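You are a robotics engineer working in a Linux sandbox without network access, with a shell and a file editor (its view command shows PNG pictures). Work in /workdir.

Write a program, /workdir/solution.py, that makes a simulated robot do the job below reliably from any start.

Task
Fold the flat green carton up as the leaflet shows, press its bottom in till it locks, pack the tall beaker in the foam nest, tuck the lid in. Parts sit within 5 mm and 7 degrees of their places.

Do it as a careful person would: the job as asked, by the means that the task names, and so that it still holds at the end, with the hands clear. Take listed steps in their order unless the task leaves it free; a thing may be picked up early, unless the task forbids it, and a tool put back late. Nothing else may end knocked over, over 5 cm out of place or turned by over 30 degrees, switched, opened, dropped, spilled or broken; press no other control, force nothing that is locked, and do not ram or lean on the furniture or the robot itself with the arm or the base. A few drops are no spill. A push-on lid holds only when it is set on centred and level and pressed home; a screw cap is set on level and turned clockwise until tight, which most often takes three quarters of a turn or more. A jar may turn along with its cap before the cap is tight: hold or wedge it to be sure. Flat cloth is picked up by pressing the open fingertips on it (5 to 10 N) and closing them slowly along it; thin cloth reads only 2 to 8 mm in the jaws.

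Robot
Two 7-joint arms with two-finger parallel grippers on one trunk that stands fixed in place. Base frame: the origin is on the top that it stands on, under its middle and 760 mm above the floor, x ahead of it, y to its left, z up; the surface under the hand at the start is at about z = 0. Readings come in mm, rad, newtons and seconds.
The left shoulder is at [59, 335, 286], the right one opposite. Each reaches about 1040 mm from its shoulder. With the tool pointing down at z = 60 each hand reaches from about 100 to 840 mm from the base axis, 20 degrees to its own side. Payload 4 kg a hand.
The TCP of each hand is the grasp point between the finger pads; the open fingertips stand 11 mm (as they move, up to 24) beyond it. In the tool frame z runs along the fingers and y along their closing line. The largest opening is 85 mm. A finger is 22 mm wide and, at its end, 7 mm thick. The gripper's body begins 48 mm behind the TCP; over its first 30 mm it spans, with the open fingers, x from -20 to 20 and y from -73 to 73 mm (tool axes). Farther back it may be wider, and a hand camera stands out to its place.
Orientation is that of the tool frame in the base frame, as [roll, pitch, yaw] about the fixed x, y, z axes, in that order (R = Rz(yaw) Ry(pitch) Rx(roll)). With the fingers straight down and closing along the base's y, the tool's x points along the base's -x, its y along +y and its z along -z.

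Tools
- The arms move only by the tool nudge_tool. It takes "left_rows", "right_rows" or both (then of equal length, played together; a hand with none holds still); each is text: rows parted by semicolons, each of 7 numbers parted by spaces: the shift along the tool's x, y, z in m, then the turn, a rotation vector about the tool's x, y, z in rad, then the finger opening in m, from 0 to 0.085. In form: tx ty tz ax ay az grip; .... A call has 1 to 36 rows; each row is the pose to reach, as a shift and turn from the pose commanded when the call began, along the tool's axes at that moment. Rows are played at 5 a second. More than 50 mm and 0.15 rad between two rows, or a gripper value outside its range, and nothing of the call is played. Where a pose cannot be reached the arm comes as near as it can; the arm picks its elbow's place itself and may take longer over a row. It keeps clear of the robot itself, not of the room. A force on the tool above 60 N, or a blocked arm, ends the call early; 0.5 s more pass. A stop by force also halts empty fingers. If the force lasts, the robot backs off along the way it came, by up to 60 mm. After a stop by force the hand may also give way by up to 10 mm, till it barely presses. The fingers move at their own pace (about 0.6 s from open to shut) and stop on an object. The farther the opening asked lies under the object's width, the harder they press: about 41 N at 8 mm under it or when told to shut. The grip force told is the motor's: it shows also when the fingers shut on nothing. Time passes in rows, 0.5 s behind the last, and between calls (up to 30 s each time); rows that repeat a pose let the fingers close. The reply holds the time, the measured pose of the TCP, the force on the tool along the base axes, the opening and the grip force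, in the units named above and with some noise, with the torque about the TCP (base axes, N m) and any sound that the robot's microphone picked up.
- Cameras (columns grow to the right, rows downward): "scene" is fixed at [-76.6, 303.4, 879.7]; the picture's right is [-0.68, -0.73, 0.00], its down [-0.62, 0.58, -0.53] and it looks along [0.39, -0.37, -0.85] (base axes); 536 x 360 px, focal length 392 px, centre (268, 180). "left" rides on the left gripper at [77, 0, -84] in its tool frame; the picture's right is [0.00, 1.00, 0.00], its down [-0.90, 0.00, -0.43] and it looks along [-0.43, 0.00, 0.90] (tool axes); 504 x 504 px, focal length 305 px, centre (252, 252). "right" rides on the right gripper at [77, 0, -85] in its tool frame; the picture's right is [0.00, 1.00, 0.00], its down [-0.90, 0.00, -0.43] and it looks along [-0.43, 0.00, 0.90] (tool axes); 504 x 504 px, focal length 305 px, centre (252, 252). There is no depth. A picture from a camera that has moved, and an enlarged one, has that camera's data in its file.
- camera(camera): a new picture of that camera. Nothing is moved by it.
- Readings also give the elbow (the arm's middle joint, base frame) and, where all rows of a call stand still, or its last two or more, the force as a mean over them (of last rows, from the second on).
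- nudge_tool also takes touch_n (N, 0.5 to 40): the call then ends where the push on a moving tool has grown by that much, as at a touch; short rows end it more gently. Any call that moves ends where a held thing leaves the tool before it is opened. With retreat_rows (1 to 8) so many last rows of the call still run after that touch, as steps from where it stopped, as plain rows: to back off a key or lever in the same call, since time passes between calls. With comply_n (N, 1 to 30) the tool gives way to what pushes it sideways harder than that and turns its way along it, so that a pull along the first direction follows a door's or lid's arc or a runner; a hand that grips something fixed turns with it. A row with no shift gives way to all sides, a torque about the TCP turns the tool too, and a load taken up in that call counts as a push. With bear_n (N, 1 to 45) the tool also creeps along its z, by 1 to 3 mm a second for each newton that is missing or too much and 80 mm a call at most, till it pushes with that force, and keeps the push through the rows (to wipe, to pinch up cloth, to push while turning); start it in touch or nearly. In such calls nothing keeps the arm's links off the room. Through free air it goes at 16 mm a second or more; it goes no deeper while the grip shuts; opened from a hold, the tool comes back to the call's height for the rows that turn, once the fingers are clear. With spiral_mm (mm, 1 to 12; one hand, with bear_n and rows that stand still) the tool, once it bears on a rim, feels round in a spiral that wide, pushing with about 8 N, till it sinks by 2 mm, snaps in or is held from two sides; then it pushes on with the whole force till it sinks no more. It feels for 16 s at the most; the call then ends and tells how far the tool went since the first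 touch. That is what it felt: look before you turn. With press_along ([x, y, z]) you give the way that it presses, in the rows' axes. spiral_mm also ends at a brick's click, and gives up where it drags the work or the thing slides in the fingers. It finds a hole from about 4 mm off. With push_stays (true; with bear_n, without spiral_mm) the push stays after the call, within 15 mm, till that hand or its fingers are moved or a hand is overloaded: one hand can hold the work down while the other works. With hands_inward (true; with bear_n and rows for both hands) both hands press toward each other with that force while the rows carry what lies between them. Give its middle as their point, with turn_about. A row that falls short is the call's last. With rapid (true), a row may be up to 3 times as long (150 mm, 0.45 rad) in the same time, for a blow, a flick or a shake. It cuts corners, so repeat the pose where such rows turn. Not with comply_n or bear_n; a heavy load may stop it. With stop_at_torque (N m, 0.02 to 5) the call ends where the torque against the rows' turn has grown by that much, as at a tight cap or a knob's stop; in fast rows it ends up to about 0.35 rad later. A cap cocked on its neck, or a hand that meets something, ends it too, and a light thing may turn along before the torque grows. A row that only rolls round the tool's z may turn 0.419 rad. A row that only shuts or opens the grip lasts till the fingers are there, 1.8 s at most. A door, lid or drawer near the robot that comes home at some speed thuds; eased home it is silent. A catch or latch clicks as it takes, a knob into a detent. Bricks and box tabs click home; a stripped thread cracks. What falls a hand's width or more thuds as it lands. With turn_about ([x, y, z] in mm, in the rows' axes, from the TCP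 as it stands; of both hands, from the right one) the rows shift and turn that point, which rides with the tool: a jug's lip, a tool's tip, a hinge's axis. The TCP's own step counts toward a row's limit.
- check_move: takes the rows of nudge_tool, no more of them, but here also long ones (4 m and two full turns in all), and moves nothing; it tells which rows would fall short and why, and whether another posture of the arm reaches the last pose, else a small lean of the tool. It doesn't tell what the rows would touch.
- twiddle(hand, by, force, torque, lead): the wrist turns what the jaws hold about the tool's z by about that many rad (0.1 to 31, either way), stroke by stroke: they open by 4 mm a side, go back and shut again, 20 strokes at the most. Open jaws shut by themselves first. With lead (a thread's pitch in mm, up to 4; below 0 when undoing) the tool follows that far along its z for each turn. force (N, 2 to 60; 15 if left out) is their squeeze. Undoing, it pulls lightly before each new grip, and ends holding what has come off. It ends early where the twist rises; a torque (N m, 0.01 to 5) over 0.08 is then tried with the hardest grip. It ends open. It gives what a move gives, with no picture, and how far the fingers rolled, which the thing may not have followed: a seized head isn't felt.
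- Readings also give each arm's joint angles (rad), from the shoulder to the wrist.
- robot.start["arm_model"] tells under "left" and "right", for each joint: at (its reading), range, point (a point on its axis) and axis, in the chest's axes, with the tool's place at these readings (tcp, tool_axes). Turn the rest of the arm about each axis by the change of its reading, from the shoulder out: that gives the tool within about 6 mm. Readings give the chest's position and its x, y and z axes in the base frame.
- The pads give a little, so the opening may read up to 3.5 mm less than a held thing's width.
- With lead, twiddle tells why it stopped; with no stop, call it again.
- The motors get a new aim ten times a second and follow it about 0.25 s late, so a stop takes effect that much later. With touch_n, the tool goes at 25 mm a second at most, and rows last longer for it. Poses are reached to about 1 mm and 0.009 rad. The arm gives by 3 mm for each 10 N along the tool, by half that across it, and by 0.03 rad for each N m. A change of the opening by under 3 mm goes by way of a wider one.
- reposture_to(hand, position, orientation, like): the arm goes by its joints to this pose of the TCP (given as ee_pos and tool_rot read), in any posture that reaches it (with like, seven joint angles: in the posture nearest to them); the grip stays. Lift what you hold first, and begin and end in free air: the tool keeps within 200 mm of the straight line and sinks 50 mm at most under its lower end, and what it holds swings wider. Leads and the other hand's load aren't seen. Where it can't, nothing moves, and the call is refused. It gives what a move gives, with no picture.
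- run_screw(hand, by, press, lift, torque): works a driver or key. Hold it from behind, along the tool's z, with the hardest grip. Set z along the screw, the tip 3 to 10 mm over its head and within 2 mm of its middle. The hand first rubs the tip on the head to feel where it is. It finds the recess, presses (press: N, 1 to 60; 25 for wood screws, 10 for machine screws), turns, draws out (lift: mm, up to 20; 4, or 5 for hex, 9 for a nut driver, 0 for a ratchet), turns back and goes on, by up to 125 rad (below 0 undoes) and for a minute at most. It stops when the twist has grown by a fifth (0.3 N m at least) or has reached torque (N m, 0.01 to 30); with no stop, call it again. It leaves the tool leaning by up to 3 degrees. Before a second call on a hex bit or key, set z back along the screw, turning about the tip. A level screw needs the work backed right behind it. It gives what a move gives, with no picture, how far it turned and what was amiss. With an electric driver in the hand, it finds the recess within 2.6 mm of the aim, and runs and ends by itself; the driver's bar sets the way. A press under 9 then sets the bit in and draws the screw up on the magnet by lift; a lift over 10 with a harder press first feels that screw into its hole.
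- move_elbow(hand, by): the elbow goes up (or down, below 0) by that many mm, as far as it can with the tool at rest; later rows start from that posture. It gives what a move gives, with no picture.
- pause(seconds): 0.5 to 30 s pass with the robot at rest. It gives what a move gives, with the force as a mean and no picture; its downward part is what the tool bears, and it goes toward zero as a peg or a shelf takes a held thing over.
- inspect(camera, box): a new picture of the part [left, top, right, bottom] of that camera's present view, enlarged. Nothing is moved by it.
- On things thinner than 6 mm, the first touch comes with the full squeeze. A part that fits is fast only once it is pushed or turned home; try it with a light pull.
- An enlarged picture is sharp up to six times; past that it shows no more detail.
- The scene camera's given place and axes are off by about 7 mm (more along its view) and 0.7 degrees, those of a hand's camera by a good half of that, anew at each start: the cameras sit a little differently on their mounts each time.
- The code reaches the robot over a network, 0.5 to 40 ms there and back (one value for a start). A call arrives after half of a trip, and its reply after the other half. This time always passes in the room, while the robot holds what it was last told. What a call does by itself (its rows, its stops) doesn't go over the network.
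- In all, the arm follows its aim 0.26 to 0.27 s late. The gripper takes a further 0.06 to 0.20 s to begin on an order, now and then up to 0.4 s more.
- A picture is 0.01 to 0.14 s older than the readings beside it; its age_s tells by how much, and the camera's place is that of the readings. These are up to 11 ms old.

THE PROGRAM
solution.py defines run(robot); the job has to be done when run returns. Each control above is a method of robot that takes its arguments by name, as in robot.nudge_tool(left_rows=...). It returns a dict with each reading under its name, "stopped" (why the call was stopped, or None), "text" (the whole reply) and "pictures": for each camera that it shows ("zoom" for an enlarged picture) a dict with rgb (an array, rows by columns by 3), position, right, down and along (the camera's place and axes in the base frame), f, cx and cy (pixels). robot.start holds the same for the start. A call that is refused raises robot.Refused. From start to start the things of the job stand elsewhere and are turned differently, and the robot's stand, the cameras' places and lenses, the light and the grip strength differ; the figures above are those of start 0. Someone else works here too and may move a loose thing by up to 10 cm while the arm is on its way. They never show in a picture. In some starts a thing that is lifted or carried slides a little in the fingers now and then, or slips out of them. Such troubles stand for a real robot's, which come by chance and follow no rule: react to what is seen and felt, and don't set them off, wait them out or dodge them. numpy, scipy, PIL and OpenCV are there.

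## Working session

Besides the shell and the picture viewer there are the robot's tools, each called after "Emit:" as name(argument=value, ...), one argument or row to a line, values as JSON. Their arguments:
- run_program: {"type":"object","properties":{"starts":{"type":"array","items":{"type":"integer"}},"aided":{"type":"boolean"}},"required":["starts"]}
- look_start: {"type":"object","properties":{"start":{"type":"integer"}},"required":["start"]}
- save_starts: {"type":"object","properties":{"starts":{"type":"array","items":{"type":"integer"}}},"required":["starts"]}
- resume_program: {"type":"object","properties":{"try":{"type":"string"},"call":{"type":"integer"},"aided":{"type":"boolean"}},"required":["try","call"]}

Start 0 reads:
t: 0.0
left_ee_pos: [506.1, 198.0, 243.9]
left_tool_rot: [-3.141, 0.0, 3.141]
left_wrist_force: [0.6, 0.1, 0.2]
left_moment: [-0.02, 0.01, -0.01]
left_opening: 85.3
left_finger_force: 0.1
left_joint angles: [-0.154, 0.518, -0.693, 1.506, 0.34, 1.239, 2.555]
left_elbow: [259.4, 367.7, 652.8]
right_ee_pos: [497.2, -219.0, 260.7]
right_tool_rot: [3.142, 0.0, -3.141]
right_wrist_force: [0.0, 0.5, 0.3]
right_moment: [-0.02, 0.0, 0.02]
right_opening: 85.7
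right_finger_force: 0.0
right_joint angles: [-0.377, 0.579, -1.028, 1.515, 0.503, 1.333, 2.442]
right_elbow: [267.7, -420.9, 641.9]
chest position: [0.0, 0.2, 285.7]
chest axes: [[1.0, -0.0002, 0.0], [0.0002, 1.0, 0.0], [0.0, 0.0, 1.0]]
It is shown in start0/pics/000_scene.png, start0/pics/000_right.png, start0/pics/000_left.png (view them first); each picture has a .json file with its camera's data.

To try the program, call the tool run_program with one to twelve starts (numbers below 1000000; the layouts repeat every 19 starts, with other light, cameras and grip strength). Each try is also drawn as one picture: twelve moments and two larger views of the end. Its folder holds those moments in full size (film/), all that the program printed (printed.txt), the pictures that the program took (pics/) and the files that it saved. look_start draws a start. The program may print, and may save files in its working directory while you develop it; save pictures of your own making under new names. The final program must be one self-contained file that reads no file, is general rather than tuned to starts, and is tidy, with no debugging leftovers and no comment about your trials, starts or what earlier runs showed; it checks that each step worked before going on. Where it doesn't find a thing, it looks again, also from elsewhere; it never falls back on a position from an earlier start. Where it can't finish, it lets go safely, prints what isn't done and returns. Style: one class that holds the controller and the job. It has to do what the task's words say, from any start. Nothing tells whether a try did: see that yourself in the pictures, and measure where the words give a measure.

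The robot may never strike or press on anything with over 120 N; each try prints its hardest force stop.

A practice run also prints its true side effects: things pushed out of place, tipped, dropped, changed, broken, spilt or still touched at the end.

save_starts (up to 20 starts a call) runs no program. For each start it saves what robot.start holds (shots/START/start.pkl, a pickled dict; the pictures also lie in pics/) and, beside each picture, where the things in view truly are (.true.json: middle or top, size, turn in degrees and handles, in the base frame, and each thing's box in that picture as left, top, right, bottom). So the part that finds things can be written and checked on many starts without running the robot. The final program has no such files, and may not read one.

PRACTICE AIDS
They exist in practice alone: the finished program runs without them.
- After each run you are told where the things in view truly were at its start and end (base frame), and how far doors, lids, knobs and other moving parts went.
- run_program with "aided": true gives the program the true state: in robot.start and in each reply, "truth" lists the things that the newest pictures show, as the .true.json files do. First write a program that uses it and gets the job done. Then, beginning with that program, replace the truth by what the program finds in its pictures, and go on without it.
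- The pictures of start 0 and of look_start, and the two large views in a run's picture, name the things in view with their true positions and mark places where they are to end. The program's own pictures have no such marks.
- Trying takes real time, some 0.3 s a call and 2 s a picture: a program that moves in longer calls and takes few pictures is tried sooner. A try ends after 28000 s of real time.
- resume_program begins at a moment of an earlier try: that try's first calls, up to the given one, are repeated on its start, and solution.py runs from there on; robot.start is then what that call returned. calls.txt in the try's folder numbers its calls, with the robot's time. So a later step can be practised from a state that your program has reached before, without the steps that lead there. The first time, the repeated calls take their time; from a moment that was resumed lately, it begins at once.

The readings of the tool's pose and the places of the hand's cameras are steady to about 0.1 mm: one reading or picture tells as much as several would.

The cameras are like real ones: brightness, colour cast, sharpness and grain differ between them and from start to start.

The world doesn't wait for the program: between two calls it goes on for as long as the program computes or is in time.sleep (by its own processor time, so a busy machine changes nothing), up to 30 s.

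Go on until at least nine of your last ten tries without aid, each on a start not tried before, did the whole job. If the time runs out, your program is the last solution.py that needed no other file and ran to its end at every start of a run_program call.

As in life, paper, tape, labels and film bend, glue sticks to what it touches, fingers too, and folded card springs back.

```bash
cd /workdir; ls -laR . | head -50; cat start0/pics/*.json; nproc; free -g; python3 -c "import sys, numpy, scipy, cv2; print(sys.version, numpy.__version__, scipy.__version__, cv2.__version__)"
```

```text
.:
total 16
drwxr-xr-x  4 agent agent 4096 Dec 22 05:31 .
drwxr-xr-x 22 root  root  4096 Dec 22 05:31 ..
drwxr-xr-x  2 agent agent 4096 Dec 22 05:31 pics
drwxr-xr-x  3 agent agent 4096 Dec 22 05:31 start0

./pics:
total 8
drwxr-xr-x 2 agent agent 4096 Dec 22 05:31 .
drwxr-xr-x 4 agent agent 4096 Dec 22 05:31 ..

./start0:
total 12
drwxr-xr-x 3 agent agent 4096 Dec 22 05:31 .
drwxr-xr-x 4 agent agent 4096 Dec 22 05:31 ..
drwxr-xr-x 2 agent agent 4096 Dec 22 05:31 pics

./start0/pics:
total 876
drwxr-xr-x 2 agent agent   4096 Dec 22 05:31 .
drwxr-xr-x 3 agent agent   4096 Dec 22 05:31 ..
-rw-r--r-- 1 agent agent    189 Jan  1  1970 000_left.json
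-rw-r--r-- 1 agent agent 310614 Jan  1  1970 000_left.png
-rw-r--r-- 1 agent agent    191 Jan  1  1970 000_right.json
-rw-r--r-- 1 agent agent 278161 Jan  1  1970 000_right.png
-rw-r--r-- 1 agent agent    195 Jan  1  1970 000_scene.json
-rw-r--r-- 1 agent agent 286490 Jan  1  1970 000_scene.png
{"position": [429.5, 197.8, 328.5], "right": [-0.0002, 1.0, 0.0013], "down": [0.902, -0.0003, 0.432], "along": [0.432, 0.0013, -0.902], "f": 305.2, "cx": 252.0, "cy": 252.0, "age_s": 0.045}{"position": [420.5, -218.9, 344.9], "right": [-0.0002, 1.0, 0.0009], "down": [0.902, -0.0003, 0.4319], "along": [0.4319, 0.0009, -0.902], "f": 305.2, "cx": 252.0, "cy": 252.0, "age_s": 0.02}{"position": [-76.6, 303.4, 879.7], "right": [-0.6847, -0.7288, 0.0], "down": [-0.6165, 0.5793, -0.5333], "along": [0.3886, -0.3652, -0.8459], "f": 392.0, "cx": 268.0, "cy": 180.0, "age_s": 0.04}2
               total        used        free      shared  buff/cache   available
Mem:               3           0           3           0           0           3
Swap:              0           0           0
3.13.15 (main, Aug  5 2026, 12:25:43) [GCC 15.3.0] 2.3.5 1.16.1 4.12.0
```

View /workdir/start0/pics/000_scene.png

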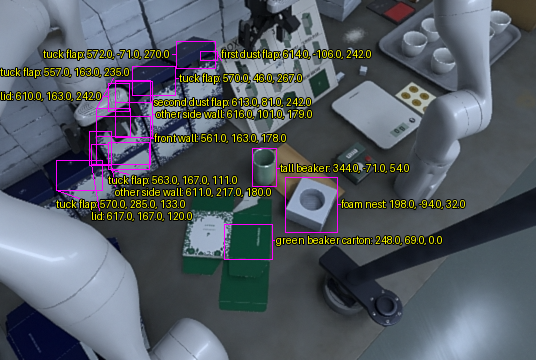

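View /workdir/start0/pics/000_right.png

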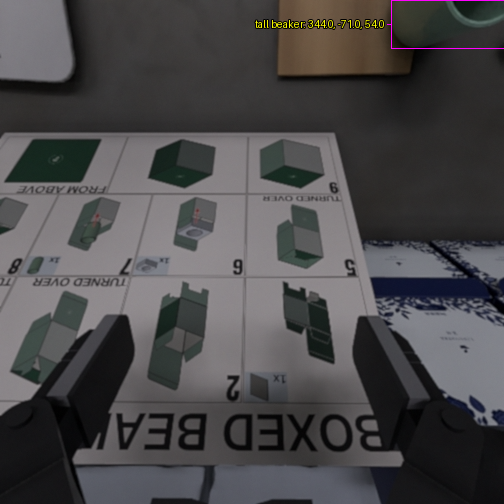

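View /workdir/start0/pics/000_left.png

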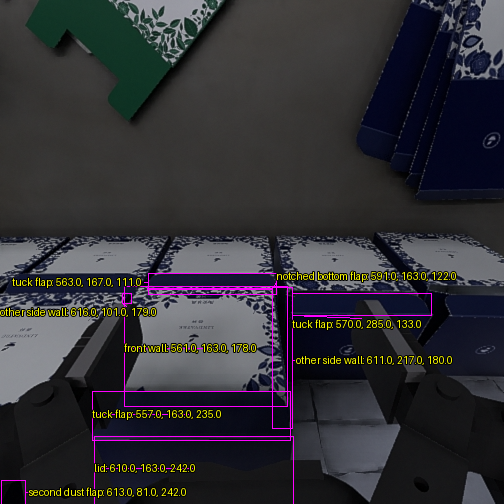

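Emit:
save_starts(
  starts=[0,1,2,3,4,5,6,7,8,9,10,11,12,13,14,15,16,17,18],
)

```text
shots/0: start.pkl, pics/000_scene.true.json, pics/000_right.true.json, pics/000_left.true.json
shots/1: start.pkl, pics/000_scene.true.json, pics/000_right.true.json, pics/000_left.true.json
shots/2: start.pkl, pics/000_scene.true.json, pics/000_right.true.json, pics/000_left.true.json
shots/3: start.pkl, pics/000_scene.true.json, pics/000_right.true.json, pics/000_left.true.json
shots/4: start.pkl, pics/000_scene.true.json, pics/000_right.true.json, pics/000_left.true.json
shots/5: start.pkl, pics/000_scene.true.json, pics/000_right.true.json, pics/000_left.true.json
shots/6: start.pkl, pics/000_scene.true.json, pics/000_right.true.json, pics/000_left.true.json
shots/7: start.pkl, pics/000_scene.true.json, pics/000_right.true.json, pics/000_left.true.json
shots/8: start.pkl, pics/000_scene.true.json, pics/000_right.true.json, pics/000_left.true.json
shots/9: start.pkl, pics/000_scene.true.json, pics/000_right.true.json, pics/000_left.true.json
shots/10: start.pkl, pics/000_scene.true.json, pics/000_right.true.json, pics/000_left.true.json
shots/11: start.pkl, pics/000_scene.true.json, pics/000_right.true.json, pics/000_left.true.json
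shots/12: start.pkl, pics/000_scene.true.json, pics/000_right.true.json, pics/000_left.true.json
shots/13: start.pkl, pics/000_scene.true.json, pics/000_right.true.json, pics/000_left.true.json
shots/14: start.pkl, pics/000_scene.true.json, pics/000_right.true.json, pics/000_left.true.json
shots/15: start.pkl, pics/000_scene.true.json, pics/000_right.true.json, pics/000_left.true.json
shots/16: start.pkl, pics/000_scene.true.json, pics/000_right.true.json, pics/000_left.true.json
shots/17: start.pkl, pics/000_scene.true.json, pics/000_right.true.json, pics/000_left.true.json
shots/18: start.pkl, pics/000_scene.true.json, pics/000_right.true.json, pics/000_left.true.json
```

Emit:
look_start(
  start=1,
)

```text
t: 0.0
left_ee_pos: [470.7, 581.3, 297.7]
left_tool_rot: [3.142, 0.0, -3.142]
left_wrist_force: [-0.1, -0.4, 0.4]
left_moment: [-0.03, 0.01, -0.01]
left_opening: 84.9
left_finger_force: 0.0
left_joint angles: [-0.206, 0.45, 0.555, 1.36, -0.236, 1.396, -2.386]
left_elbow: [240.0, 375.0, 663.5]
right_ee_pos: [376.2, 1.1, 236.3]
right_tool_rot: [3.142, 0.0, -3.142]
right_wrist_force: [-0.2, -0.2, -0.2]
right_moment: [-0.05, 0.0, 0.0]
right_opening: 85.2
right_finger_force: 0.1
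right_joint angles: [0.778, 0.415, -0.04, 1.566, 0.017, 1.161, 2.32]
right_elbow: [186.4, -216.2, 668.7]
chest position: [0.2, 0.1, 285.8]
chest axes: [[1.0, -0.0002, 0.0], [0.0002, 1.0, 0.0], [0.0, 0.0, 1.0]]
pictures: runs/002_start1/pics/000_scene.png, runs/002_start1/pics/000_right.png, runs/002_start1/pics/000_left.png
```

```bash
cd /workdir; ls -R shots/0; python3 -c "
import json
d=json.load(open('shots/0/pics/000_scene.true.json'))
print(json.dumps(d)[:9000])
import pickle
s=pickle.load(open('shots/0/start.pkl','rb'))
for k,v in s.items():
    if k!='pictures': print(k, v)
"
```

```text
shots/0:
pics
start.pkl

shots/0/pics:
000_left.json
000_left.png
000_left.true.json
000_right.json
000_right.png
000_right.true.json
000_scene.json
000_scene.png
000_scene.true.json
{"time_s": 0.0, "things": [{"name": "green beaker carton", "centre": [248.0, 69.0, 0.0], "size": [107.0, 120.0, 1.0], "yaw": 44.0, "tilt": 0, "foot_top_z": [0.0, 1.0], "box": [224, 224, 272, 259]}, {"name": "foam nest", "centre": [198.0, -94.0, 32.0], "size": [103.0, 93.0, 48.0], "yaw": -68.0, "tilt": 0, "foot_top_z": [8.0, 56.0], "box": [285, 177, 337, 232]}, {"name": "tall beaker", "centre": [344.0, -71.0, 54.0], "size": [58.0, 58.0, 92.0], "yaw": -138.0, "tilt": 0, "foot_top_z": [8.0, 100.0], "box": [252, 148, 276, 186]}, {"name": "tuck flap", "centre": [557.0, 163.0, 235.0], "handles": [[556.0, 163.0, 234.0]], "moves": "turns", "axis": [-0.01, -1.0, -0.01], "pivot": [562.0, 163.0, 244.0], "now": 63.0, "shut_open": [90.0, 0.0], "box": [96, 108, 130, 136]}, {"name": "front wall", "centre": [561.0, 163.0, 178.0], "moves": "turns", "axis": [-0.01, -0.01, 1.0], "pivot": [562.0, 110.0, 119.0], "now": 89.9, "shut_open": [0.0, 90.0], "box": [96, 116, 150, 164]}, {"name": "lid", "centre": [610.0, 163.0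, 242.0], "handles": [[570.0, 163.0, 243.0]], "moves": "turns", "axis": [-0.01, -1.0, -0.01], "pivot": [660.0, 162.0, 240.0], "now": 87.2, "shut_open": [90.0, -15.0], "box": [108, 83, 129, 111]}, {"name": "other side wall", "centre": [611.0, 217.0, 180.0], "moves": "turns", "axis": [0.01, 0.01, -1.0], "pivot": [661.0, 216.0, 121.0], "now": 89.9, "shut_open": [0.0, 90.0], "box": [89, 131, 111, 165]}, {"name": "tuck flap", "centre": [563.0, 167.0, 111.0], "handles": [[562.0, 167.0, 110.0]], "moves": "turns", "axis": [-0.01, -1.0, 0.0], "pivot": [568.0, 167.0, 120.0], "now": 58.0, "shut_open": [90.0, 0.0], "box": [108, 142, 149, 169]}, {"name": "notched bottom flap", "centre": [591.0, 163.0, 122.0], "handles": [[602.0, 163.0, 122.0]], "moves": "turns", "axis": [-0.01, -1.0, -0.01], "pivot": [562.0, 164.0, 122.0], "now": 89.9, "shut_open": [90.0, 0.0]}, {"name": "tuck flap", "centre": [570.0, 285.0, 133.0], "handles": [[569.0, 285.0, 132.0]], "moves": "turns", "axis": [-0.03, -1.0, 0.0], "pivot": [573.0, 285.0, 143.0], "now": 86.0, "shut_open": [90.0, 0.0], "box": [56, 160, 102, 190]}, {"name": "second dust flap", "centre": [613.0, 81.0, 242.0], "handles": [[616.0, 67.0, 244.0]], "moves": "turns", "axis": [1.0, 0.0, 0.0], "pivot": [616.0, 101.0, 239.0], "now": 80.0, "shut_open": [90.0, 0.0], "box": [115, 80, 150, 102]}, {"name": "other side wall", "centre": [616.0, 101.0, 179.0], "moves": "turns", "axis": [0.0, 0.0, -1.0], "pivot": [665.0, 100.0, 120.0], "now": 89.9, "shut_open": [0.0, 90.0], "box": [115, 81, 152, 137]}, {"name": "first dust flap", "centre": [614.0, -106.0, 242.0], "handles": [[618.0, -93.0, 244.0]], "moves": "turns", "axis": [-1.0, 0.02, 0.0], "pivot": [617.0, -126.0, 238.0], "now": 80.0, "shut_open": [90.0, 0.0], "box": [200, 51, 217, 60]}, {"name": "tuck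 flap", "centre": [572.0, -71.0, 270.0], "handles": [[571.0, -71.0, 269.0]], "moves": "turns", "axis": [-0.02, -1.0, 0.0], "pivot": [577.0, -71.0, 278.0], "now": 78.0, "shut_open": [90.0, 0.0], "box": [176, 41, 215, 68]}, {"name": "tuck flap", "centre": [570.0, 46.0, 267.0], "handles": [[569.0, 46.0, 265.0]], "moves": "turns", "axis": [0.0, -1.0, 0.0], "pivot": [574.0, 46.0, 275.0], "now": 87.0, "shut_open": [90.0, 0.0], "box": [132, 66, 175, 95]}, {"name": "lid", "centre": [617.0, 167.0, 120.0], "handles": [[576.0, 167.0, 120.0]], "moves": "turns", "axis": [-0.01, -1.0, 0.0], "pivot": [667.0, 166.0, 120.0], "now": 90.1, "shut_open": [90.0, -15.0], "box": [91, 144, 108, 164]}]}
stopped None
text t: 0.0
left_ee_pos: [506.1, 198.0, 243.9]
left_tool_rot: [-3.141, 0.0, 3.141]
left_wrist_force: [0.6, 0.1, 0.2]
left_moment: [-0.02, 0.01, -0.01]
left_opening: 85.3
left_finger_force: 0.1
left_joint angles: [-0.154, 0.518, -0.693, 1.506, 0.34, 1.239, 2.555]
left_elbow: [259.4, 367.7, 652.8]
right_ee_pos: [497.2, -219.0, 260.7]
right_tool_rot: [3.142, 0.0, -3.141]
right_wrist_force: [0.0, 0.5, 0.3]
right_moment: [-0.02, 0.0, 0.02]
right_opening: 85.7
right_finger_force: 0.0
right_joint angles: [-0.377, 0.579, -1.028, 1.515, 0.503, 1.333, 2.442]
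right_elbow: [267.7, -420.9, 641.9]
chest position: [0.0, 0.2, 285.7]
chest axes: [[1.0, -0.0002, 0.0], [0.0002, 1.0, 0.0], [0.0, 0.0, 1.0]]
t 0.0
left_ee_pos [506.1, 198.0, 243.9]
left_tool_rot [-3.141, 0.0, 3.141]
left_wrist_force [0.6, 0.1, 0.2]
left_moment [-0.02, 0.01, -0.01]
left_opening 85.3
left_finger_force 0.1
left_joint angles [-0.154, 0.518, -0.693, 1.506, 0.34, 1.239, 2.555]
left_elbow [259.4, 367.7, 652.8]
right_ee_pos [497.2, -219.0, 260.7]
right_tool_rot [3.142, 0.0, -3.141]
right_wrist_force [0.0, 0.5, 0.3]
right_moment [-0.02, 0.0, 0.02]
right_opening 85.7
right_finger_force 0.0
right_joint angles [-0.377, 0.579, -1.028, 1.515, 0.503, 1.333, 2.442]
right_elbow [267.7, -420.9, 641.9]
chest position [0.0, 0.2, 285.7]
chest axes [[1.0, -0.0002, 0.0], [0.0002, 1.0, 0.0], [0.0, 0.0, 1.0]]
arm_model {'left': {'at': [-0.15324, 0.51784, -0.69272, 1.50692, 0.34086, 1.24006, 2.55569], 'range': [[-3.05433, 3.05433], [-2.19911, 2.19911], [-3.05433, 3.05433], [0.03491, 2.53073], [-3.05433, 3.05433], [-2.04204, 2.04204], [-3.05433, 3.05433]], 'point': [[60.0, 330.0, -128.3], [59.2, 335.3, 0.0], [161.1, 357.5, 182.8], [261.3, 368.0, 367.7], [422.8, 253.6, 302.0], [506.1, 198.0, 267.6], [506.1, 197.9, 100.1]], 'axis': [[0.0, 0.0, -1.0], [-0.1527, 0.9883, 0.0], [0.4892, 0.0756, 0.8689], [0.4309, 0.8452, -0.3161], [0.788, -0.5231, -0.3247], [0.5531, 0.8331, 0.0001], [0.0001, 0.0001, -1.0]], 'slides': [False, False, False, False, False, False, False], 'tcp': [506.1, 197.9, -41.9], 'tool_axes': [[-1.0, 0.0003, -0.0001], [0.0003, 1.0, 0.0001], [0.0001, 0.0001, -1.0]]}, 'right': {'at': [-0.37629, 0.57893, -1.02887, 1.51512, 0.50318, 1.33326, 2.44172], 'range': [[-3.05433, 3.05433], [-2.19911, 2.19911], [-3.05433, 3.05433], [0.03491, 2.53073], [-3.05433, 3.05433], [-2.04204,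 2.04204], [-3.05433, 3.05433]], 'point': [[60.0, -330.0, -128.3], [58.0, -335.0, 0.0], [162.7, -383.2, 176.1], [266.8, -420.8, 355.2], [418.7, -285.6, 309.2], [497.4, -219.1, 284.3], [497.2, -219.0, 116.8]], 'axis': [[0.0, 0.0, 1.0], [0.3674, 0.9301, 0.0], [-0.5089, 0.201, -0.837], [-0.4774, 0.7432, 0.4687], [-0.7436, -0.6259, 0.2352], [-0.644, 0.765, 0.0], [-0.0001, 0.0, 1.0]], 'slides': [False, False, False, False, False, False, False], 'tcp': [497.3, -219.0, -25.2], 'tool_axes': [[-1.0, 0.0002, -0.0001], [0.0002, 1.0, 0.0], [0.0001, 0.0, -1.0]]}}
```

View /workdir/runs/002_start1/pics/000_scene.png

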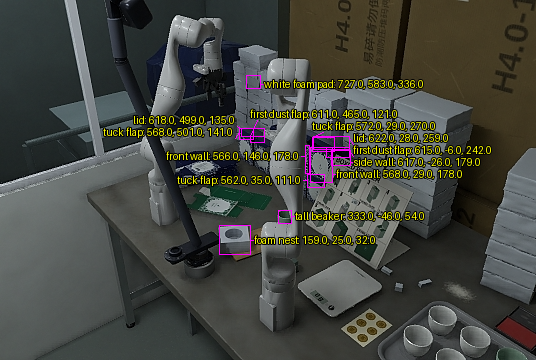

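```bash
cd /workdir; mkdir -p tmp; cat > tmp/mont.py <<'E'
import pickle, json, numpy as np
from PIL import Image, ImageDraw
ims=[]
for i in range(19):
    s=pickle.load(open(f'shots/{i}/start.pkl','rb'))
    p=s['pictures']['scene']
    im=Image.fromarray(p['rgb']); ImageDraw.Draw(im).text((5,5),str(i),fill=(255,255,0))
    ims.append(im)
    th={}
    for c in ('scene','left','right'):
        for t in json.load(open(f'shots/{i}/pics/000_{c}.true.json'))['things']:
            if t['name'] in('green beaker carton','foam nest','tall beaker'): th[t['name']]=(t['centre'],t['yaw'],t['size'])
    print(i,p['rgb'].shape,p['position'],round(p['f']),'L',s['left_ee_pos'],'R',s['right_ee_pos'],s['chest position'], s['arm_model']['left']['point'][0])
    for k in sorted(th): print('    ',k,th[k])
for k in range(0,19,6):
    M=Image.new('RGB',(536*3,360*2))
    for j,im in enumerate(ims[k:k+6]): M.paste(im,((j%3)*536,(j//3)*360))
    M.save(f'tmp/m{k}.png')
E
python3 tmp/mont.py
```

```text
0 (360, 536, 3) [-76.6 303.4 879.7] 392 L [506.1, 198.0, 243.9] R [497.2, -219.0, 260.7] [0.0, 0.2, 285.7] [60.0, 330.0, -128.3]
     foam nest ([198.0, -94.0, 32.0], -68.0, [103.0, 93.0, 48.0])
     green beaker carton ([248.0, 69.0, 0.0], 44.0, [107.0, 120.0, 1.0])
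     tall beaker ([344.0, -71.0, 54.0], -138.0, [58.0, 58.0, 92.0])
1 (360, 536, 3) [ -622.4 -1115.6  1075.8] 494 L [470.7, 581.3, 297.7] R [376.2, 1.1, 236.3] [0.2, 0.1, 285.8] [60.0, 330.0, -128.3]
     foam nest ([159.0, 25.0, 32.0], -32.0, [103.0, 93.0, 48.0])
     green beaker carton ([335.0, 315.0, 0.0], -149.0, [107.0, 120.0, 1.0])
     tall beaker ([333.0, -46.0, 54.0], 85.0, [58.0, 58.0, 92.0])
2 (360, 536, 3) [-160.7 -587.7  826.9] 479 L [435.1, 148.7, 271.0] R [431.6, -158.8, 285.2] [0.2, 0.1, 285.8] [60.0, 330.0, -128.3]
     foam nest ([257.0, -135.0, 32.0], 76.0, [103.0, 93.0, 48.0])
     green beaker carton ([291.0, 129.0, 0.0], 38.0, [107.0, 120.0, 1.0])
     tall beaker ([418.0, -169.0, 54.0], -132.0, [58.0, 58.0, 92.0])
3 (360, 536, 3) [-516.5 -942.5 1270.5] 494 L [403.7, 220.2, 293.8] R [436.4, -145.5, 342.5] [-0.0, 0.0, 285.8] [60.0, 330.0, -128.3]
     foam nest ([241.0, -90.0, 32.0], -18.0, [103.0, 93.0, 48.0])
     green beaker carton ([271.0, 124.0, 0.0], 34.0, [107.0, 120.0, 1.0])
     tall beaker ([478.0, -95.0, 50.0], 85.0, [58.0, 58.0, 92.0])
4 (360, 536, 3) [ -555.  -1084.8  1234.5] 494 L [416.6, 194.6, 329.0] R [440.3, -132.8, 279.7] [-0.0, -0.1, 286.0] [60.0, 330.0, -128.3]
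     foam nest ([189.0, -110.0, 32.0], 139.0, [103.0, 93.0, 48.0])
     green beaker carton ([346.0, 154.0, 0.0], -166.0, [107.0, 120.0, 1.0])
     tall beaker ([320.0, -261.0, 29.0], 2.0, [58.0, 58.0, 92.0])
5 (360, 536, 3) [-326.4 -478.1 1204.7] 494 L [432.2, 572.9, 323.2] R [374.6, 34.3, 321.3] [-0.0, 0.1, 285.8] [60.0, 330.0, -128.3]
     foam nest ([166.0, -10.0, 31.0], 175.0, [103.0, 93.0, 48.0])
     green beaker carton ([228.0, 299.0, 0.0], -160.0, [107.0, 120.0, 1.0])
     tall beaker ([323.0, 46.0, 54.0], -111.0, [58.0, 58.0, 92.0])
6 (360, 536, 3) [-262.6 -831.3  856.9] 494 L [457.3, 487.9, 302.3] R [375.8, 23.3, 259.0] [-0.1, 0.1, 285.6] [60.0, 330.0, -128.3]
     foam nest ([226.0, 38.0, 32.0], -139.0, [103.0, 93.0, 48.0])
     green beaker carton ([350.0, 368.0, 0.0], -94.0, [107.0, 120.0, 1.0])
     tall beaker ([389.0, 11.0, 54.0], 137.0, [58.0, 58.0, 92.0])
7 (360, 536, 3) [ -52.9   23.3 1049.6] 464 L [410.3, 474.0, 287.3] R [375.8, 18.1, 250.8] [0.2, -0.1, 285.8] [60.0, 330.0, -128.3]
     foam nest ([211.0, 68.0, 32.0], -96.0, [103.0, 93.0, 48.0])
     green beaker carton ([310.0, 337.0, 0.0], -103.0, [107.0, 120.0, 1.0])
     tall beaker ([371.0, 66.0, 54.0], 52.0, [58.0, 58.0, 92.0])
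8 (360, 536, 3) [  67.9 -645.3  376.2] 494 L [411.3, 473.4, 267.6] R [374.2, 37.1, 301.3] [-0.0, -0.2, 285.9] [60.0, 330.0, -128.3]
     foam nest ([258.0, 169.0, 32.0], 20.0, [103.0, 93.0, 48.0])
     green beaker carton ([366.0, 385.0, 0.0], 26.0, [107.0, 120.0, 1.0])
     tall beaker ([439.0, 134.0, 54.0], -166.0, [58.0, 58.0, 92.0])
9 (360, 536, 3) [  61.5   44.6 1079.6] 350 L [440.7, 131.3, 270.9] R [495.0, -224.9, 287.3] [-0.1, 0.0, 285.6] [60.0, 330.0, -128.3]
     foam nest ([228.0, -182.0, 32.0], 119.0, [103.0, 93.0, 48.0])
     green beaker carton ([264.0, 116.0, 0.0], -21.0, [107.0, 120.0, 1.0])
     tall beaker ([340.0, -157.0, 54.0], 87.0, [58.0, 58.0, 92.0])
10 (360, 536, 3) [-325.9 -814.2 1021.1] 494 L [415.7, 196.4, 318.6] R [430.7, -162.2, 253.5] [-0.0, -0.0, 286.0] [60.0, 330.0, -128.3]
     foam nest ([212.0, -129.0, 32.0], -85.0, [103.0, 93.0, 48.0])
     green beaker carton ([201.0, 145.0, 0.0], -161.0, [107.0, 120.0, 1.0])
     tall beaker ([326.0, -71.0, 54.0], -165.0, [58.0, 58.0, 92.0])
11 (360, 536, 3) [ -99.1 -591.8  786.3] 494 L [379.9, 435.0, 309.7] R [376.4, 6.8, 309.7] [-0.2, 0.0, 285.8] [60.0, 330.0, -128.3]
     foam nest ([184.0, -6.0, 32.0], 133.0, [103.0, 93.0, 48.0])
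     green beaker carton ([293.0, 244.0, 0.0], 117.0, [107.0, 120.0, 1.0])
     tall beaker ([336.0, 36.0, 54.0], 90.0, [58.0, 58.0, 92.0])
12 (360, 536, 3) [-373.8 -850.5 1005. ] 494 L [420.2, 186.5, 329.9] R [472.4, -269.2, 272.8] [-0.0, -0.1, 285.9] [60.0, 330.0, -128.3]
     green beaker carton ([367.0, 103.0, 0.0], 138.0, [107.0, 120.0, 1.0])
     tall beaker ([393.0, -141.0, 54.0], -90.0, [58.0, 58.0, 92.0])
13 (360, 536, 3) [-155.  -684.  1099.3] 494 L [512.0, 422.9, 312.3] R [374.9, -32.7, 329.0] [-0.1, -0.0, 285.7] [60.0, 330.0, -128.3]
     foam nest ([207.0, 3.0, 32.0], -108.0, [103.0, 93.0, 48.0])
     green beaker carton ([325.0, 227.0, 1.0], -68.0, [107.0, 120.0, 1.0])
     tall beaker ([366.0, 45.0, 54.0], 104.0, [58.0, 58.0, 92.0])
14 (360, 536, 3) [ -69.7  -22.7 1031.2] 400 L [440.2, 561.3, 293.8] R [371.8, 59.3, 336.3] [-0.2, 0.1, 285.7] [60.0, 330.0, -128.3]
     foam nest ([159.0, 147.0, 32.0], 5.0, [103.0, 93.0, 48.0])
     green beaker carton ([250.0, 344.0, 0.0], 36.0, [107.0, 120.0, 1.0])
     tall beaker ([351.0, 91.0, 54.0], -157.0, [58.0, 58.0, 92.0])
15 (360, 536, 3) [-698.  -872.  1142.6] 494 L [500.0, 378.7, 278.6] R [376.0, 10.2, 316.6] [0.0, -0.1, 285.8] [60.0, 330.0, -128.3]
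     foam nest ([275.0, -30.0, 32.0], -90.0, [103.0, 93.0, 48.0])
     green beaker carton ([378.0, 250.0, 0.0], 179.0, [107.0, 120.0, 1.0])
     tall beaker ([372.0, 25.0, 54.0], 92.0, [58.0, 58.0, 92.0])
16 (360, 536, 3) [-499.4 -937.  1391.4] 494 L [439.1, 320.5, 260.7] R [440.8, -131.0, 339.2] [-0.1, 0.0, 285.8] [60.0, 330.0, -128.3]
     foam nest ([202.0, -112.0, 32.0], 101.0, [103.0, 93.0, 48.0])
     tall beaker ([303.0, -68.0, 54.0], -70.0, [58.0, 58.0, 92.0])
17 (360, 536, 3) [-261.2 -371.5  690.2] 494 L [432.7, 453.6, 327.8] R [375.3, 25.5, 277.3] [0.0, 0.0, 285.8] [60.0, 330.0, -128.3]
     foam nest ([220.0, 149.0, 32.0], 174.0, [103.0, 93.0, 48.0])
     green beaker carton ([349.0, 408.0, 0.0], -175.0, [107.0, 120.0, 1.0])
     tall beaker ([319.0, 87.0, 54.0], 69.0, [58.0, 58.0, 92.0])
18 (360, 536, 3) [  18.2   16.3 1024.3] 442 L [477.4, 259.7, 240.6] R [441.6, -128.6, 328.9] [0.2, -0.1, 285.8] [60.0, 330.0, -128.3]
     foam nest ([211.0, -56.0, 32.0], 115.0, [103.0, 93.0, 48.0])
     green beaker carton ([424.0, 188.0, 0.0], 6.0, [107.0, 120.0, 1.0])
     tall beaker ([467.0, -102.0, 46.0], -108.0, [58.0, 58.0, 92.0])
```

View /workdir/tmp/m0.png

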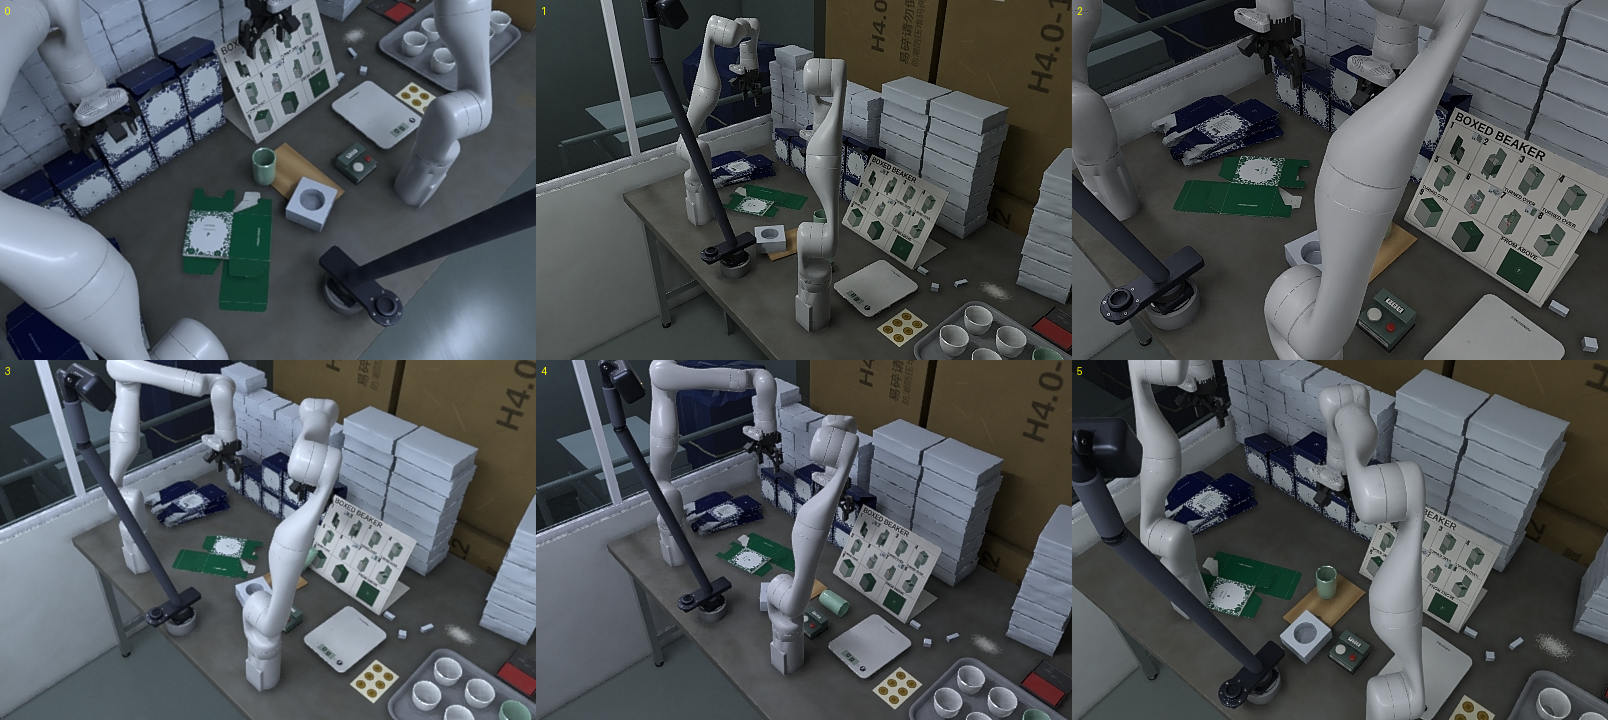

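View /workdir/tmp/m6.png

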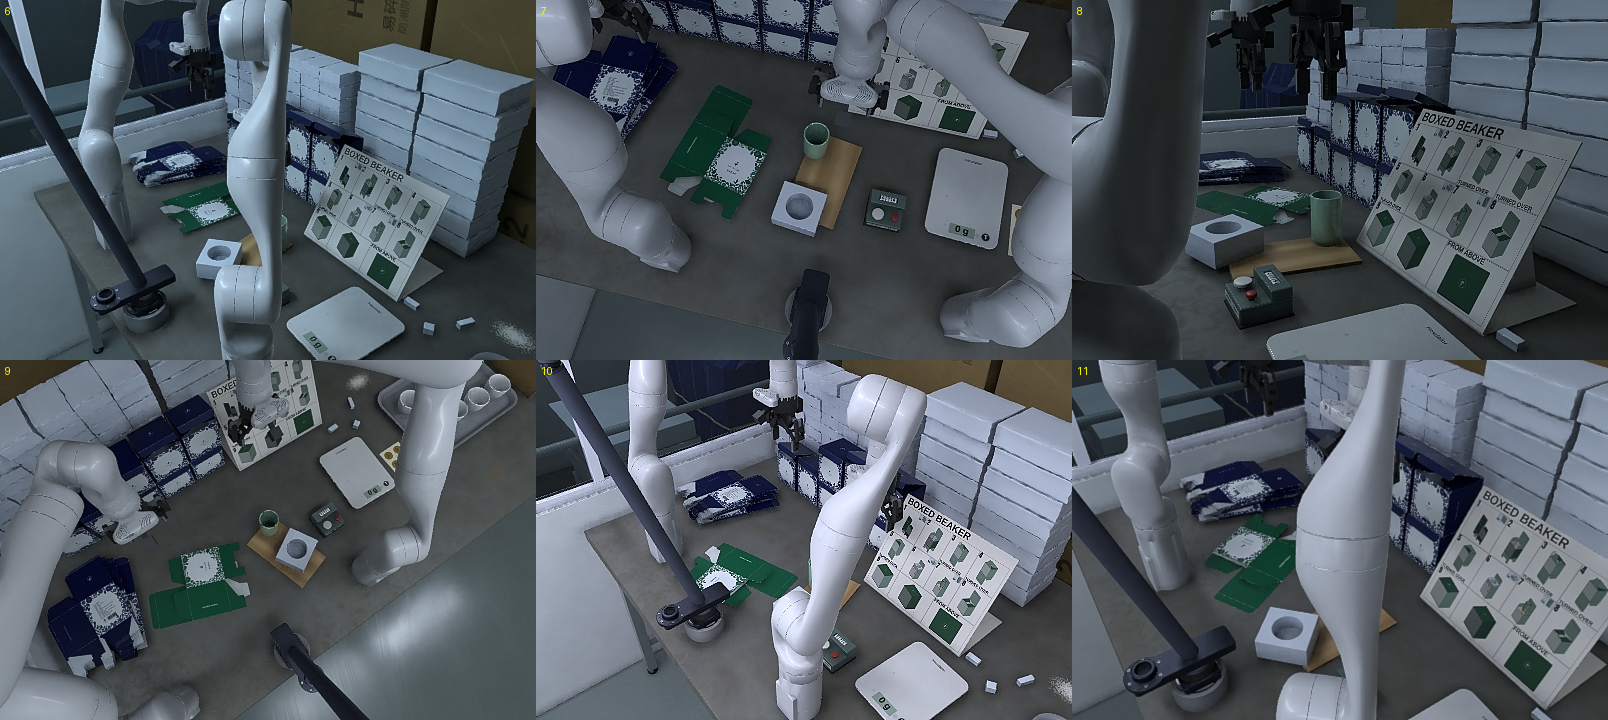

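View /workdir/tmp/m12.png

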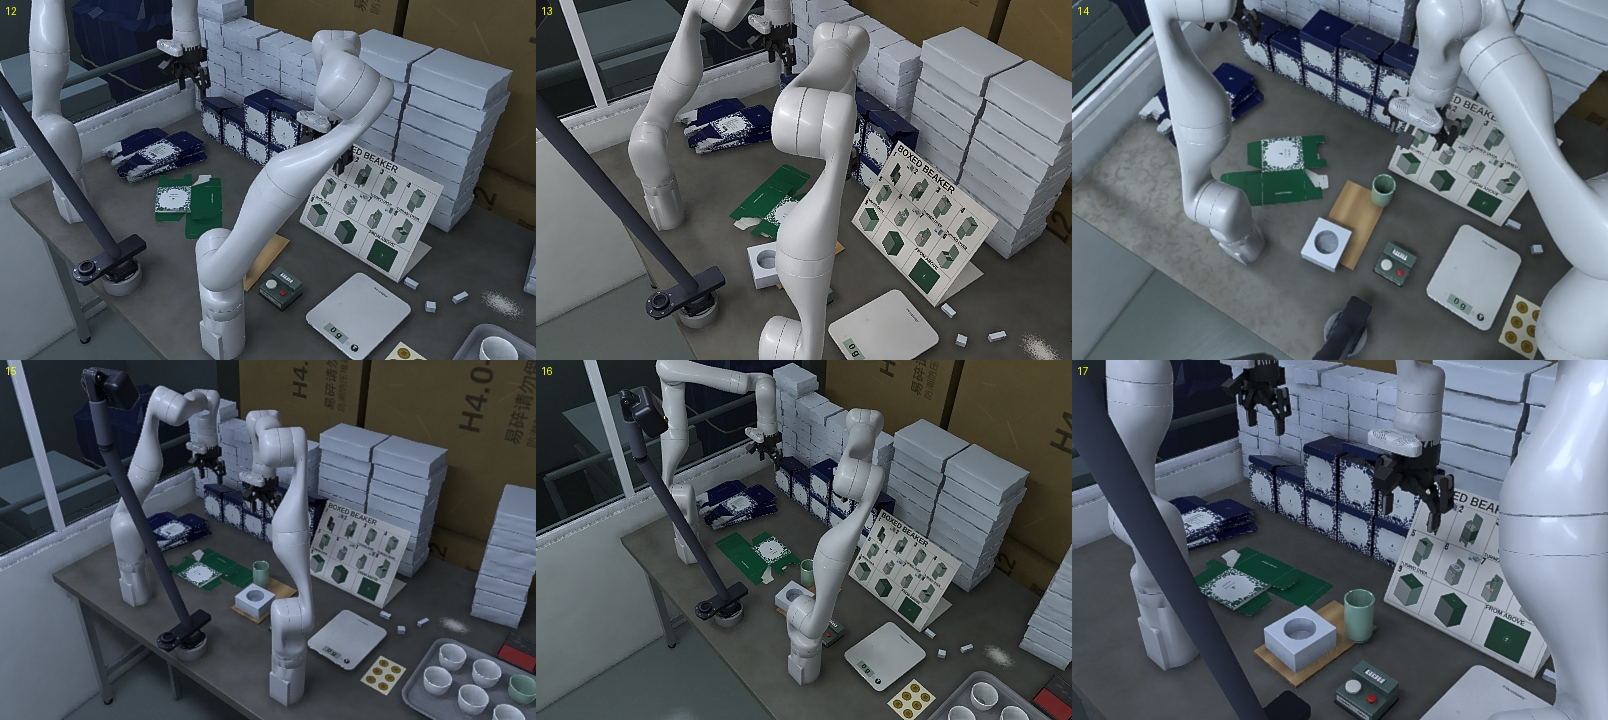

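```bash
cd /workdir; cat > solution.py <<'E'
import numpy as np, pickle
from scipy.spatial.transform import Rotation as Rot
from PIL import Image

def run(robot):
    r = robot.inspect(camera='scene', box=[235,160,425,330])
    print(r['text'])
    print(r.keys())
    for k,(a,b,c,d) in enumerate([(310,110,400,215),(370,110,460,215),(440,120,530,230),(280,190,380,300),(360,200,480,320)]):
        r = robot.inspect(camera='scene', box=[a,b,c,d])
    print({k:v for k,v in r['pictures']['zoom'].items() if k!='rgb'}, r['pictures']['zoom']['rgb'].shape)
    r = robot.nudge_tool(left_rows="0 0 0 0 0 0 0.085")
    print(r['text']); print(r.keys(), r['pictures'].keys())
    r = robot.check_move(left_rows="0.2 0 0.1 0 0 0 0.085")
    print(r)
    print([k for k in dir(robot)])
    print(robot.start.get('truth'))
E
```

```text
(no output)
```

Emit:
run_program(
  starts=[8],
  aided=true,
)

```text
start 8: the program ran to its end; ended at 1 s after 8 calls; force stops 0; side effects: none; picture: runs/003_start8/film.png
truly, at the start (base frame, mm): green beaker carton middle [366.0, 385.0, 0.0], turned 26.0 degrees; foam nest middle [258.0, 169.0, 32.0], turned 20.0 degrees; tall beaker middle [439.0, 134.0, 54.0], turned -166.0 degrees; tuck flap middle [607.0, 413.0, 235.0], turned to 63.0 degrees (shut 90.0, open 0.0); front wall middle [611.0, 413.0, 178.0], turned to 89.9 degrees (shut 0.0, open 90.0); tuck flap middle [620.0, 535.0, 133.0], turned to 86.0 degrees (shut 90.0, open 0.0); lid middle [661.0, 413.0, 242.0], turned to 87.2 degrees (shut 90.0, open -15.0); tuck flap middle [613.0, 417.0, 111.0], turned to 58.0 degrees (shut 90.0, open 0.0); other side wall middle [662.0, 467.0, 180.0], turned to 89.9 degrees (shut 0.0, open 90.0); green beaker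 carton first dust flap middle [426.0, 502.0, 4.0], turned to -0.0 degrees (shut 90.0, open 0.0); green beaker carton front wall middle [454.0, 426.0, 9.0], turned to 4.0 degrees (shut 90.0, open 4.0); green beaker carton side wall middle [458.0, 429.0, 4.0], turned to 4.0 degrees (shut 90.0, open 4.0); tuck flap middle [620.0, 296.0, 267.0], turned to 87.0 degrees (shut 90.0, open 0.0); green beaker carton second dust flap middle [329.0, 455.0, 6.0], turned to 0.0 degrees (shut 90.0, open 0.0); notched bottom flap middle [641.0, 413.0, 122.0], turned to 89.9 degrees (shut 90.0, open 0.0); green beaker carton other side wall middle [361.0, 383.0, 6.0], turned to 4.0 degrees (shut 90.0, open 4.0)
truly, at the end (base frame, mm): green beaker carton middle [366.0, 385.0, 0.0], turned 26.0 degrees; foam nest middle [258.0, 169.0, 32.0], turned 20.0 degrees; tall beaker middle [439.0, 134.0, 54.0], turned -166.0 degrees; tuck flap middle [607.0, 413.0, 235.0], turned to 63.0 degrees (shut 90.0, open 0.0); front wall middle [611.0, 413.0, 178.0], turned to 89.9 degrees (shut 0.0, open 90.0); tuck flap middle [620.0, 535.0, 133.0], turned to 86.0 degrees (shut 90.0, open 0.0); lid middle [661.0, 413.0, 242.0], turned to 87.2 degrees (shut 90.0, open -15.0); tuck flap middle [613.0, 417.0, 111.0], turned to 58.0 degrees (shut 90.0, open 0.0); other side wall middle [662.0, 467.0, 180.0], turned to 89.9 degrees (shut 0.0, open 90.0); green beaker carton first dust flap middle [426.0, 502.0, 4.0], turned to -0.0 degrees (shut 90.0, open 0.0); green beaker carton front wall middle [454.0, 426.0, 9.0], turned to 4.0 degrees (shut 90.0, open 4.0); green beaker carton side wall middle [458.0, 429.0, 4.0], turned to 4.0 degrees (shut 90.0, open 4.0); tuck flap middle [620.0, 296.0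, 267.0], turned to 87.0 degrees (shut 90.0, open 0.0); green beaker carton second dust flap middle [329.0, 455.0, 6.0], turned to 0.0 degrees (shut 90.0, open 0.0); notched bottom flap middle [641.0, 413.0, 122.0], turned to 89.9 degrees (shut 90.0, open 0.0); green beaker carton other side wall middle [361.0, 383.0, 6.0], turned to 4.0 degrees (shut 90.0, open 4.0)
truly, parts that move: tuck flap turns from 90 (shut) to 0 (open) degrees: 63 at the start, 63 to 63 on the way, 63 at the end; front wall turns from 0 (shut) to 90 (open) degrees: 89.9 at the start, 89.9 to 89.9 on the way, 89.9 at the end; tuck flap turns from 90 (shut) to 0 (open) degrees: 86 at the start, 86 to 86 on the way, 86 at the end; lid turns from 90 (shut) to -15 (open) degrees: 87.2 at the start, 87.2 to 87.2 on the way, 87.2 at the end; tuck flap turns from 90 (shut) to 0 (open) degrees: 58 at the start, 58 to 58 on the way, 58 at the end; other side wall turns from 0 (shut) to 90 (open) degrees: 89.9 at the start, 89.9 to 89.9 on the way, 89.9 at the end; green beaker carton first dust flap turns from 90 (shut) to 0 (open) degrees: -0 at the start, -0 to -0 on the way, -0 at the end; green beaker carton front wall turns from 90 (shut) to 4 (open) degrees: 4 at the start, 4 to 4 on the way, 4 at the end
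3.0, 'shut_open': [90.0, 0.0]}, {'name': 'front wall', 'centre': [611.0, 413.0, 178.0], 'moves': 'turns', 'axis': [-0.01, -0.01, 1.0], 'pivot': [612.0, 360.0, 119.0], 'now': 89.9, 'shut_open': [0.0, 90.0]}, {'name': 'tuck flap', 'centre': [620.0, 535.0, 133.0], 'handles': [[619.0, 535.0, 132.0]], 'moves': 'turns', 'axis': [-0.03, -1.0, 0.0], 'pivot': [623.0, 535.0, 143.0], 'now': 86.0, 'shut_open': [90.0, 0.0]}, {'name': 'lid', 'centre': [661.0, 413.0, 242.0], 'handles': [[620.0, 413.0, 243.0]], 'moves': 'turns', 'axis': [-0.01, -1.0, -0.01], 'pivot': [710.0, 412.0, 240.0], 'now': 87.2, 'shut_open': [90.0, -15.0]}, {'name': 'tuck flap', 'centre': [613.0, 417.0, 111.0], 'handles': [[613.0, 417.0, 110.0]], 'moves': 'turns', 'axis': [-0.01, -1.0, 0.0], 'pivot': [618.0, 417.0, 120.0], 'now': 58.0, 'shut_open': [90.0, 0.0]}, {'name': 'other side wall', 'centre': [662.0, 467.0, 180.0], 'moves': 'turns', 'axis': [0.01, 0.01, -1.0], 'pivot': [711.0, 466.0, 121.0], 'now': 89.9, 'shut_open': [0.0, 90.0]}, {'name': 'green beaker carton first dust flap', 'centre': [426.0, 502.0, 4.0], 'handles': [[417.0, 513.0, 4.0]], 'moves': 'turns', 'axis': [0.9, 0.44, 0.07], 'pivot': [432.0, 483.0, 4.0], 'now': -0.0, 'shut_open': [90.0, 0.0]}, {'name': 'green beaker carton front wall', 'centre': [454.0, 426.0, 9.0], 'moves': 'turns', 'axis': [-0.44, 0.9, 0.0], 'pivot': [527.0, 397.0, 8.0], 'now': 4.0, 'shut_open': [90.0, 4.0]}, {'name': 'green beaker carton side wall', 'centre': [458.0, 429.0, 4.0], 'handles': [[458.0, 430.0, 4.0]], 'moves': 'turns', 'axis': [0.44, -0.9, 0.0], 'pivot': [440.0, 355.0, 2.0], 'now': 4.0, 'shut_open': [90.0, 4.0]}, {'name': 'tuck flap', 'centre': [620.0, 296.0, 267.0], 'handles': [[619.0, 296.0, 265.0]], 'moves': 'turns', 'axis': [0.0, -1.0, 0.0], 'pivot': [624.0, 296.0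, 275.0], 'now': 87.0, 'shut_open': [90.0, 0.0]}, {'name': 'green beaker carton second dust flap', 'centre': [329.0, 455.0, 6.0], 'handles': [[321.0, 466.0, 6.0]], 'moves': 'turns', 'axis': [-0.9, -0.44, -0.07], 'pivot': [335.0, 436.0, 6.0], 'now': 0.0, 'shut_open': [90.0, 0.0]}, {'name': 'notched bottom flap', 'centre': [641.0, 413.0, 122.0], 'handles': [[652.0, 413.0, 122.0]], 'moves': 'turns', 'axis': [-0.01, -1.0, -0.01], 'pivot': [612.0, 414.0, 122.0], 'now': 89.9, 'shut_open': [90.0, 0.0]}, {'name': 'green beaker carton other side wall', 'centre': [361.0, 383.0, 6.0], 'moves': 'turns', 'axis': [0.44, -0.9, 0.0], 'pivot': [344.0, 308.0, 2.0], 'now': 4.0, 'shut_open': [90.0, 4.0]}]
```

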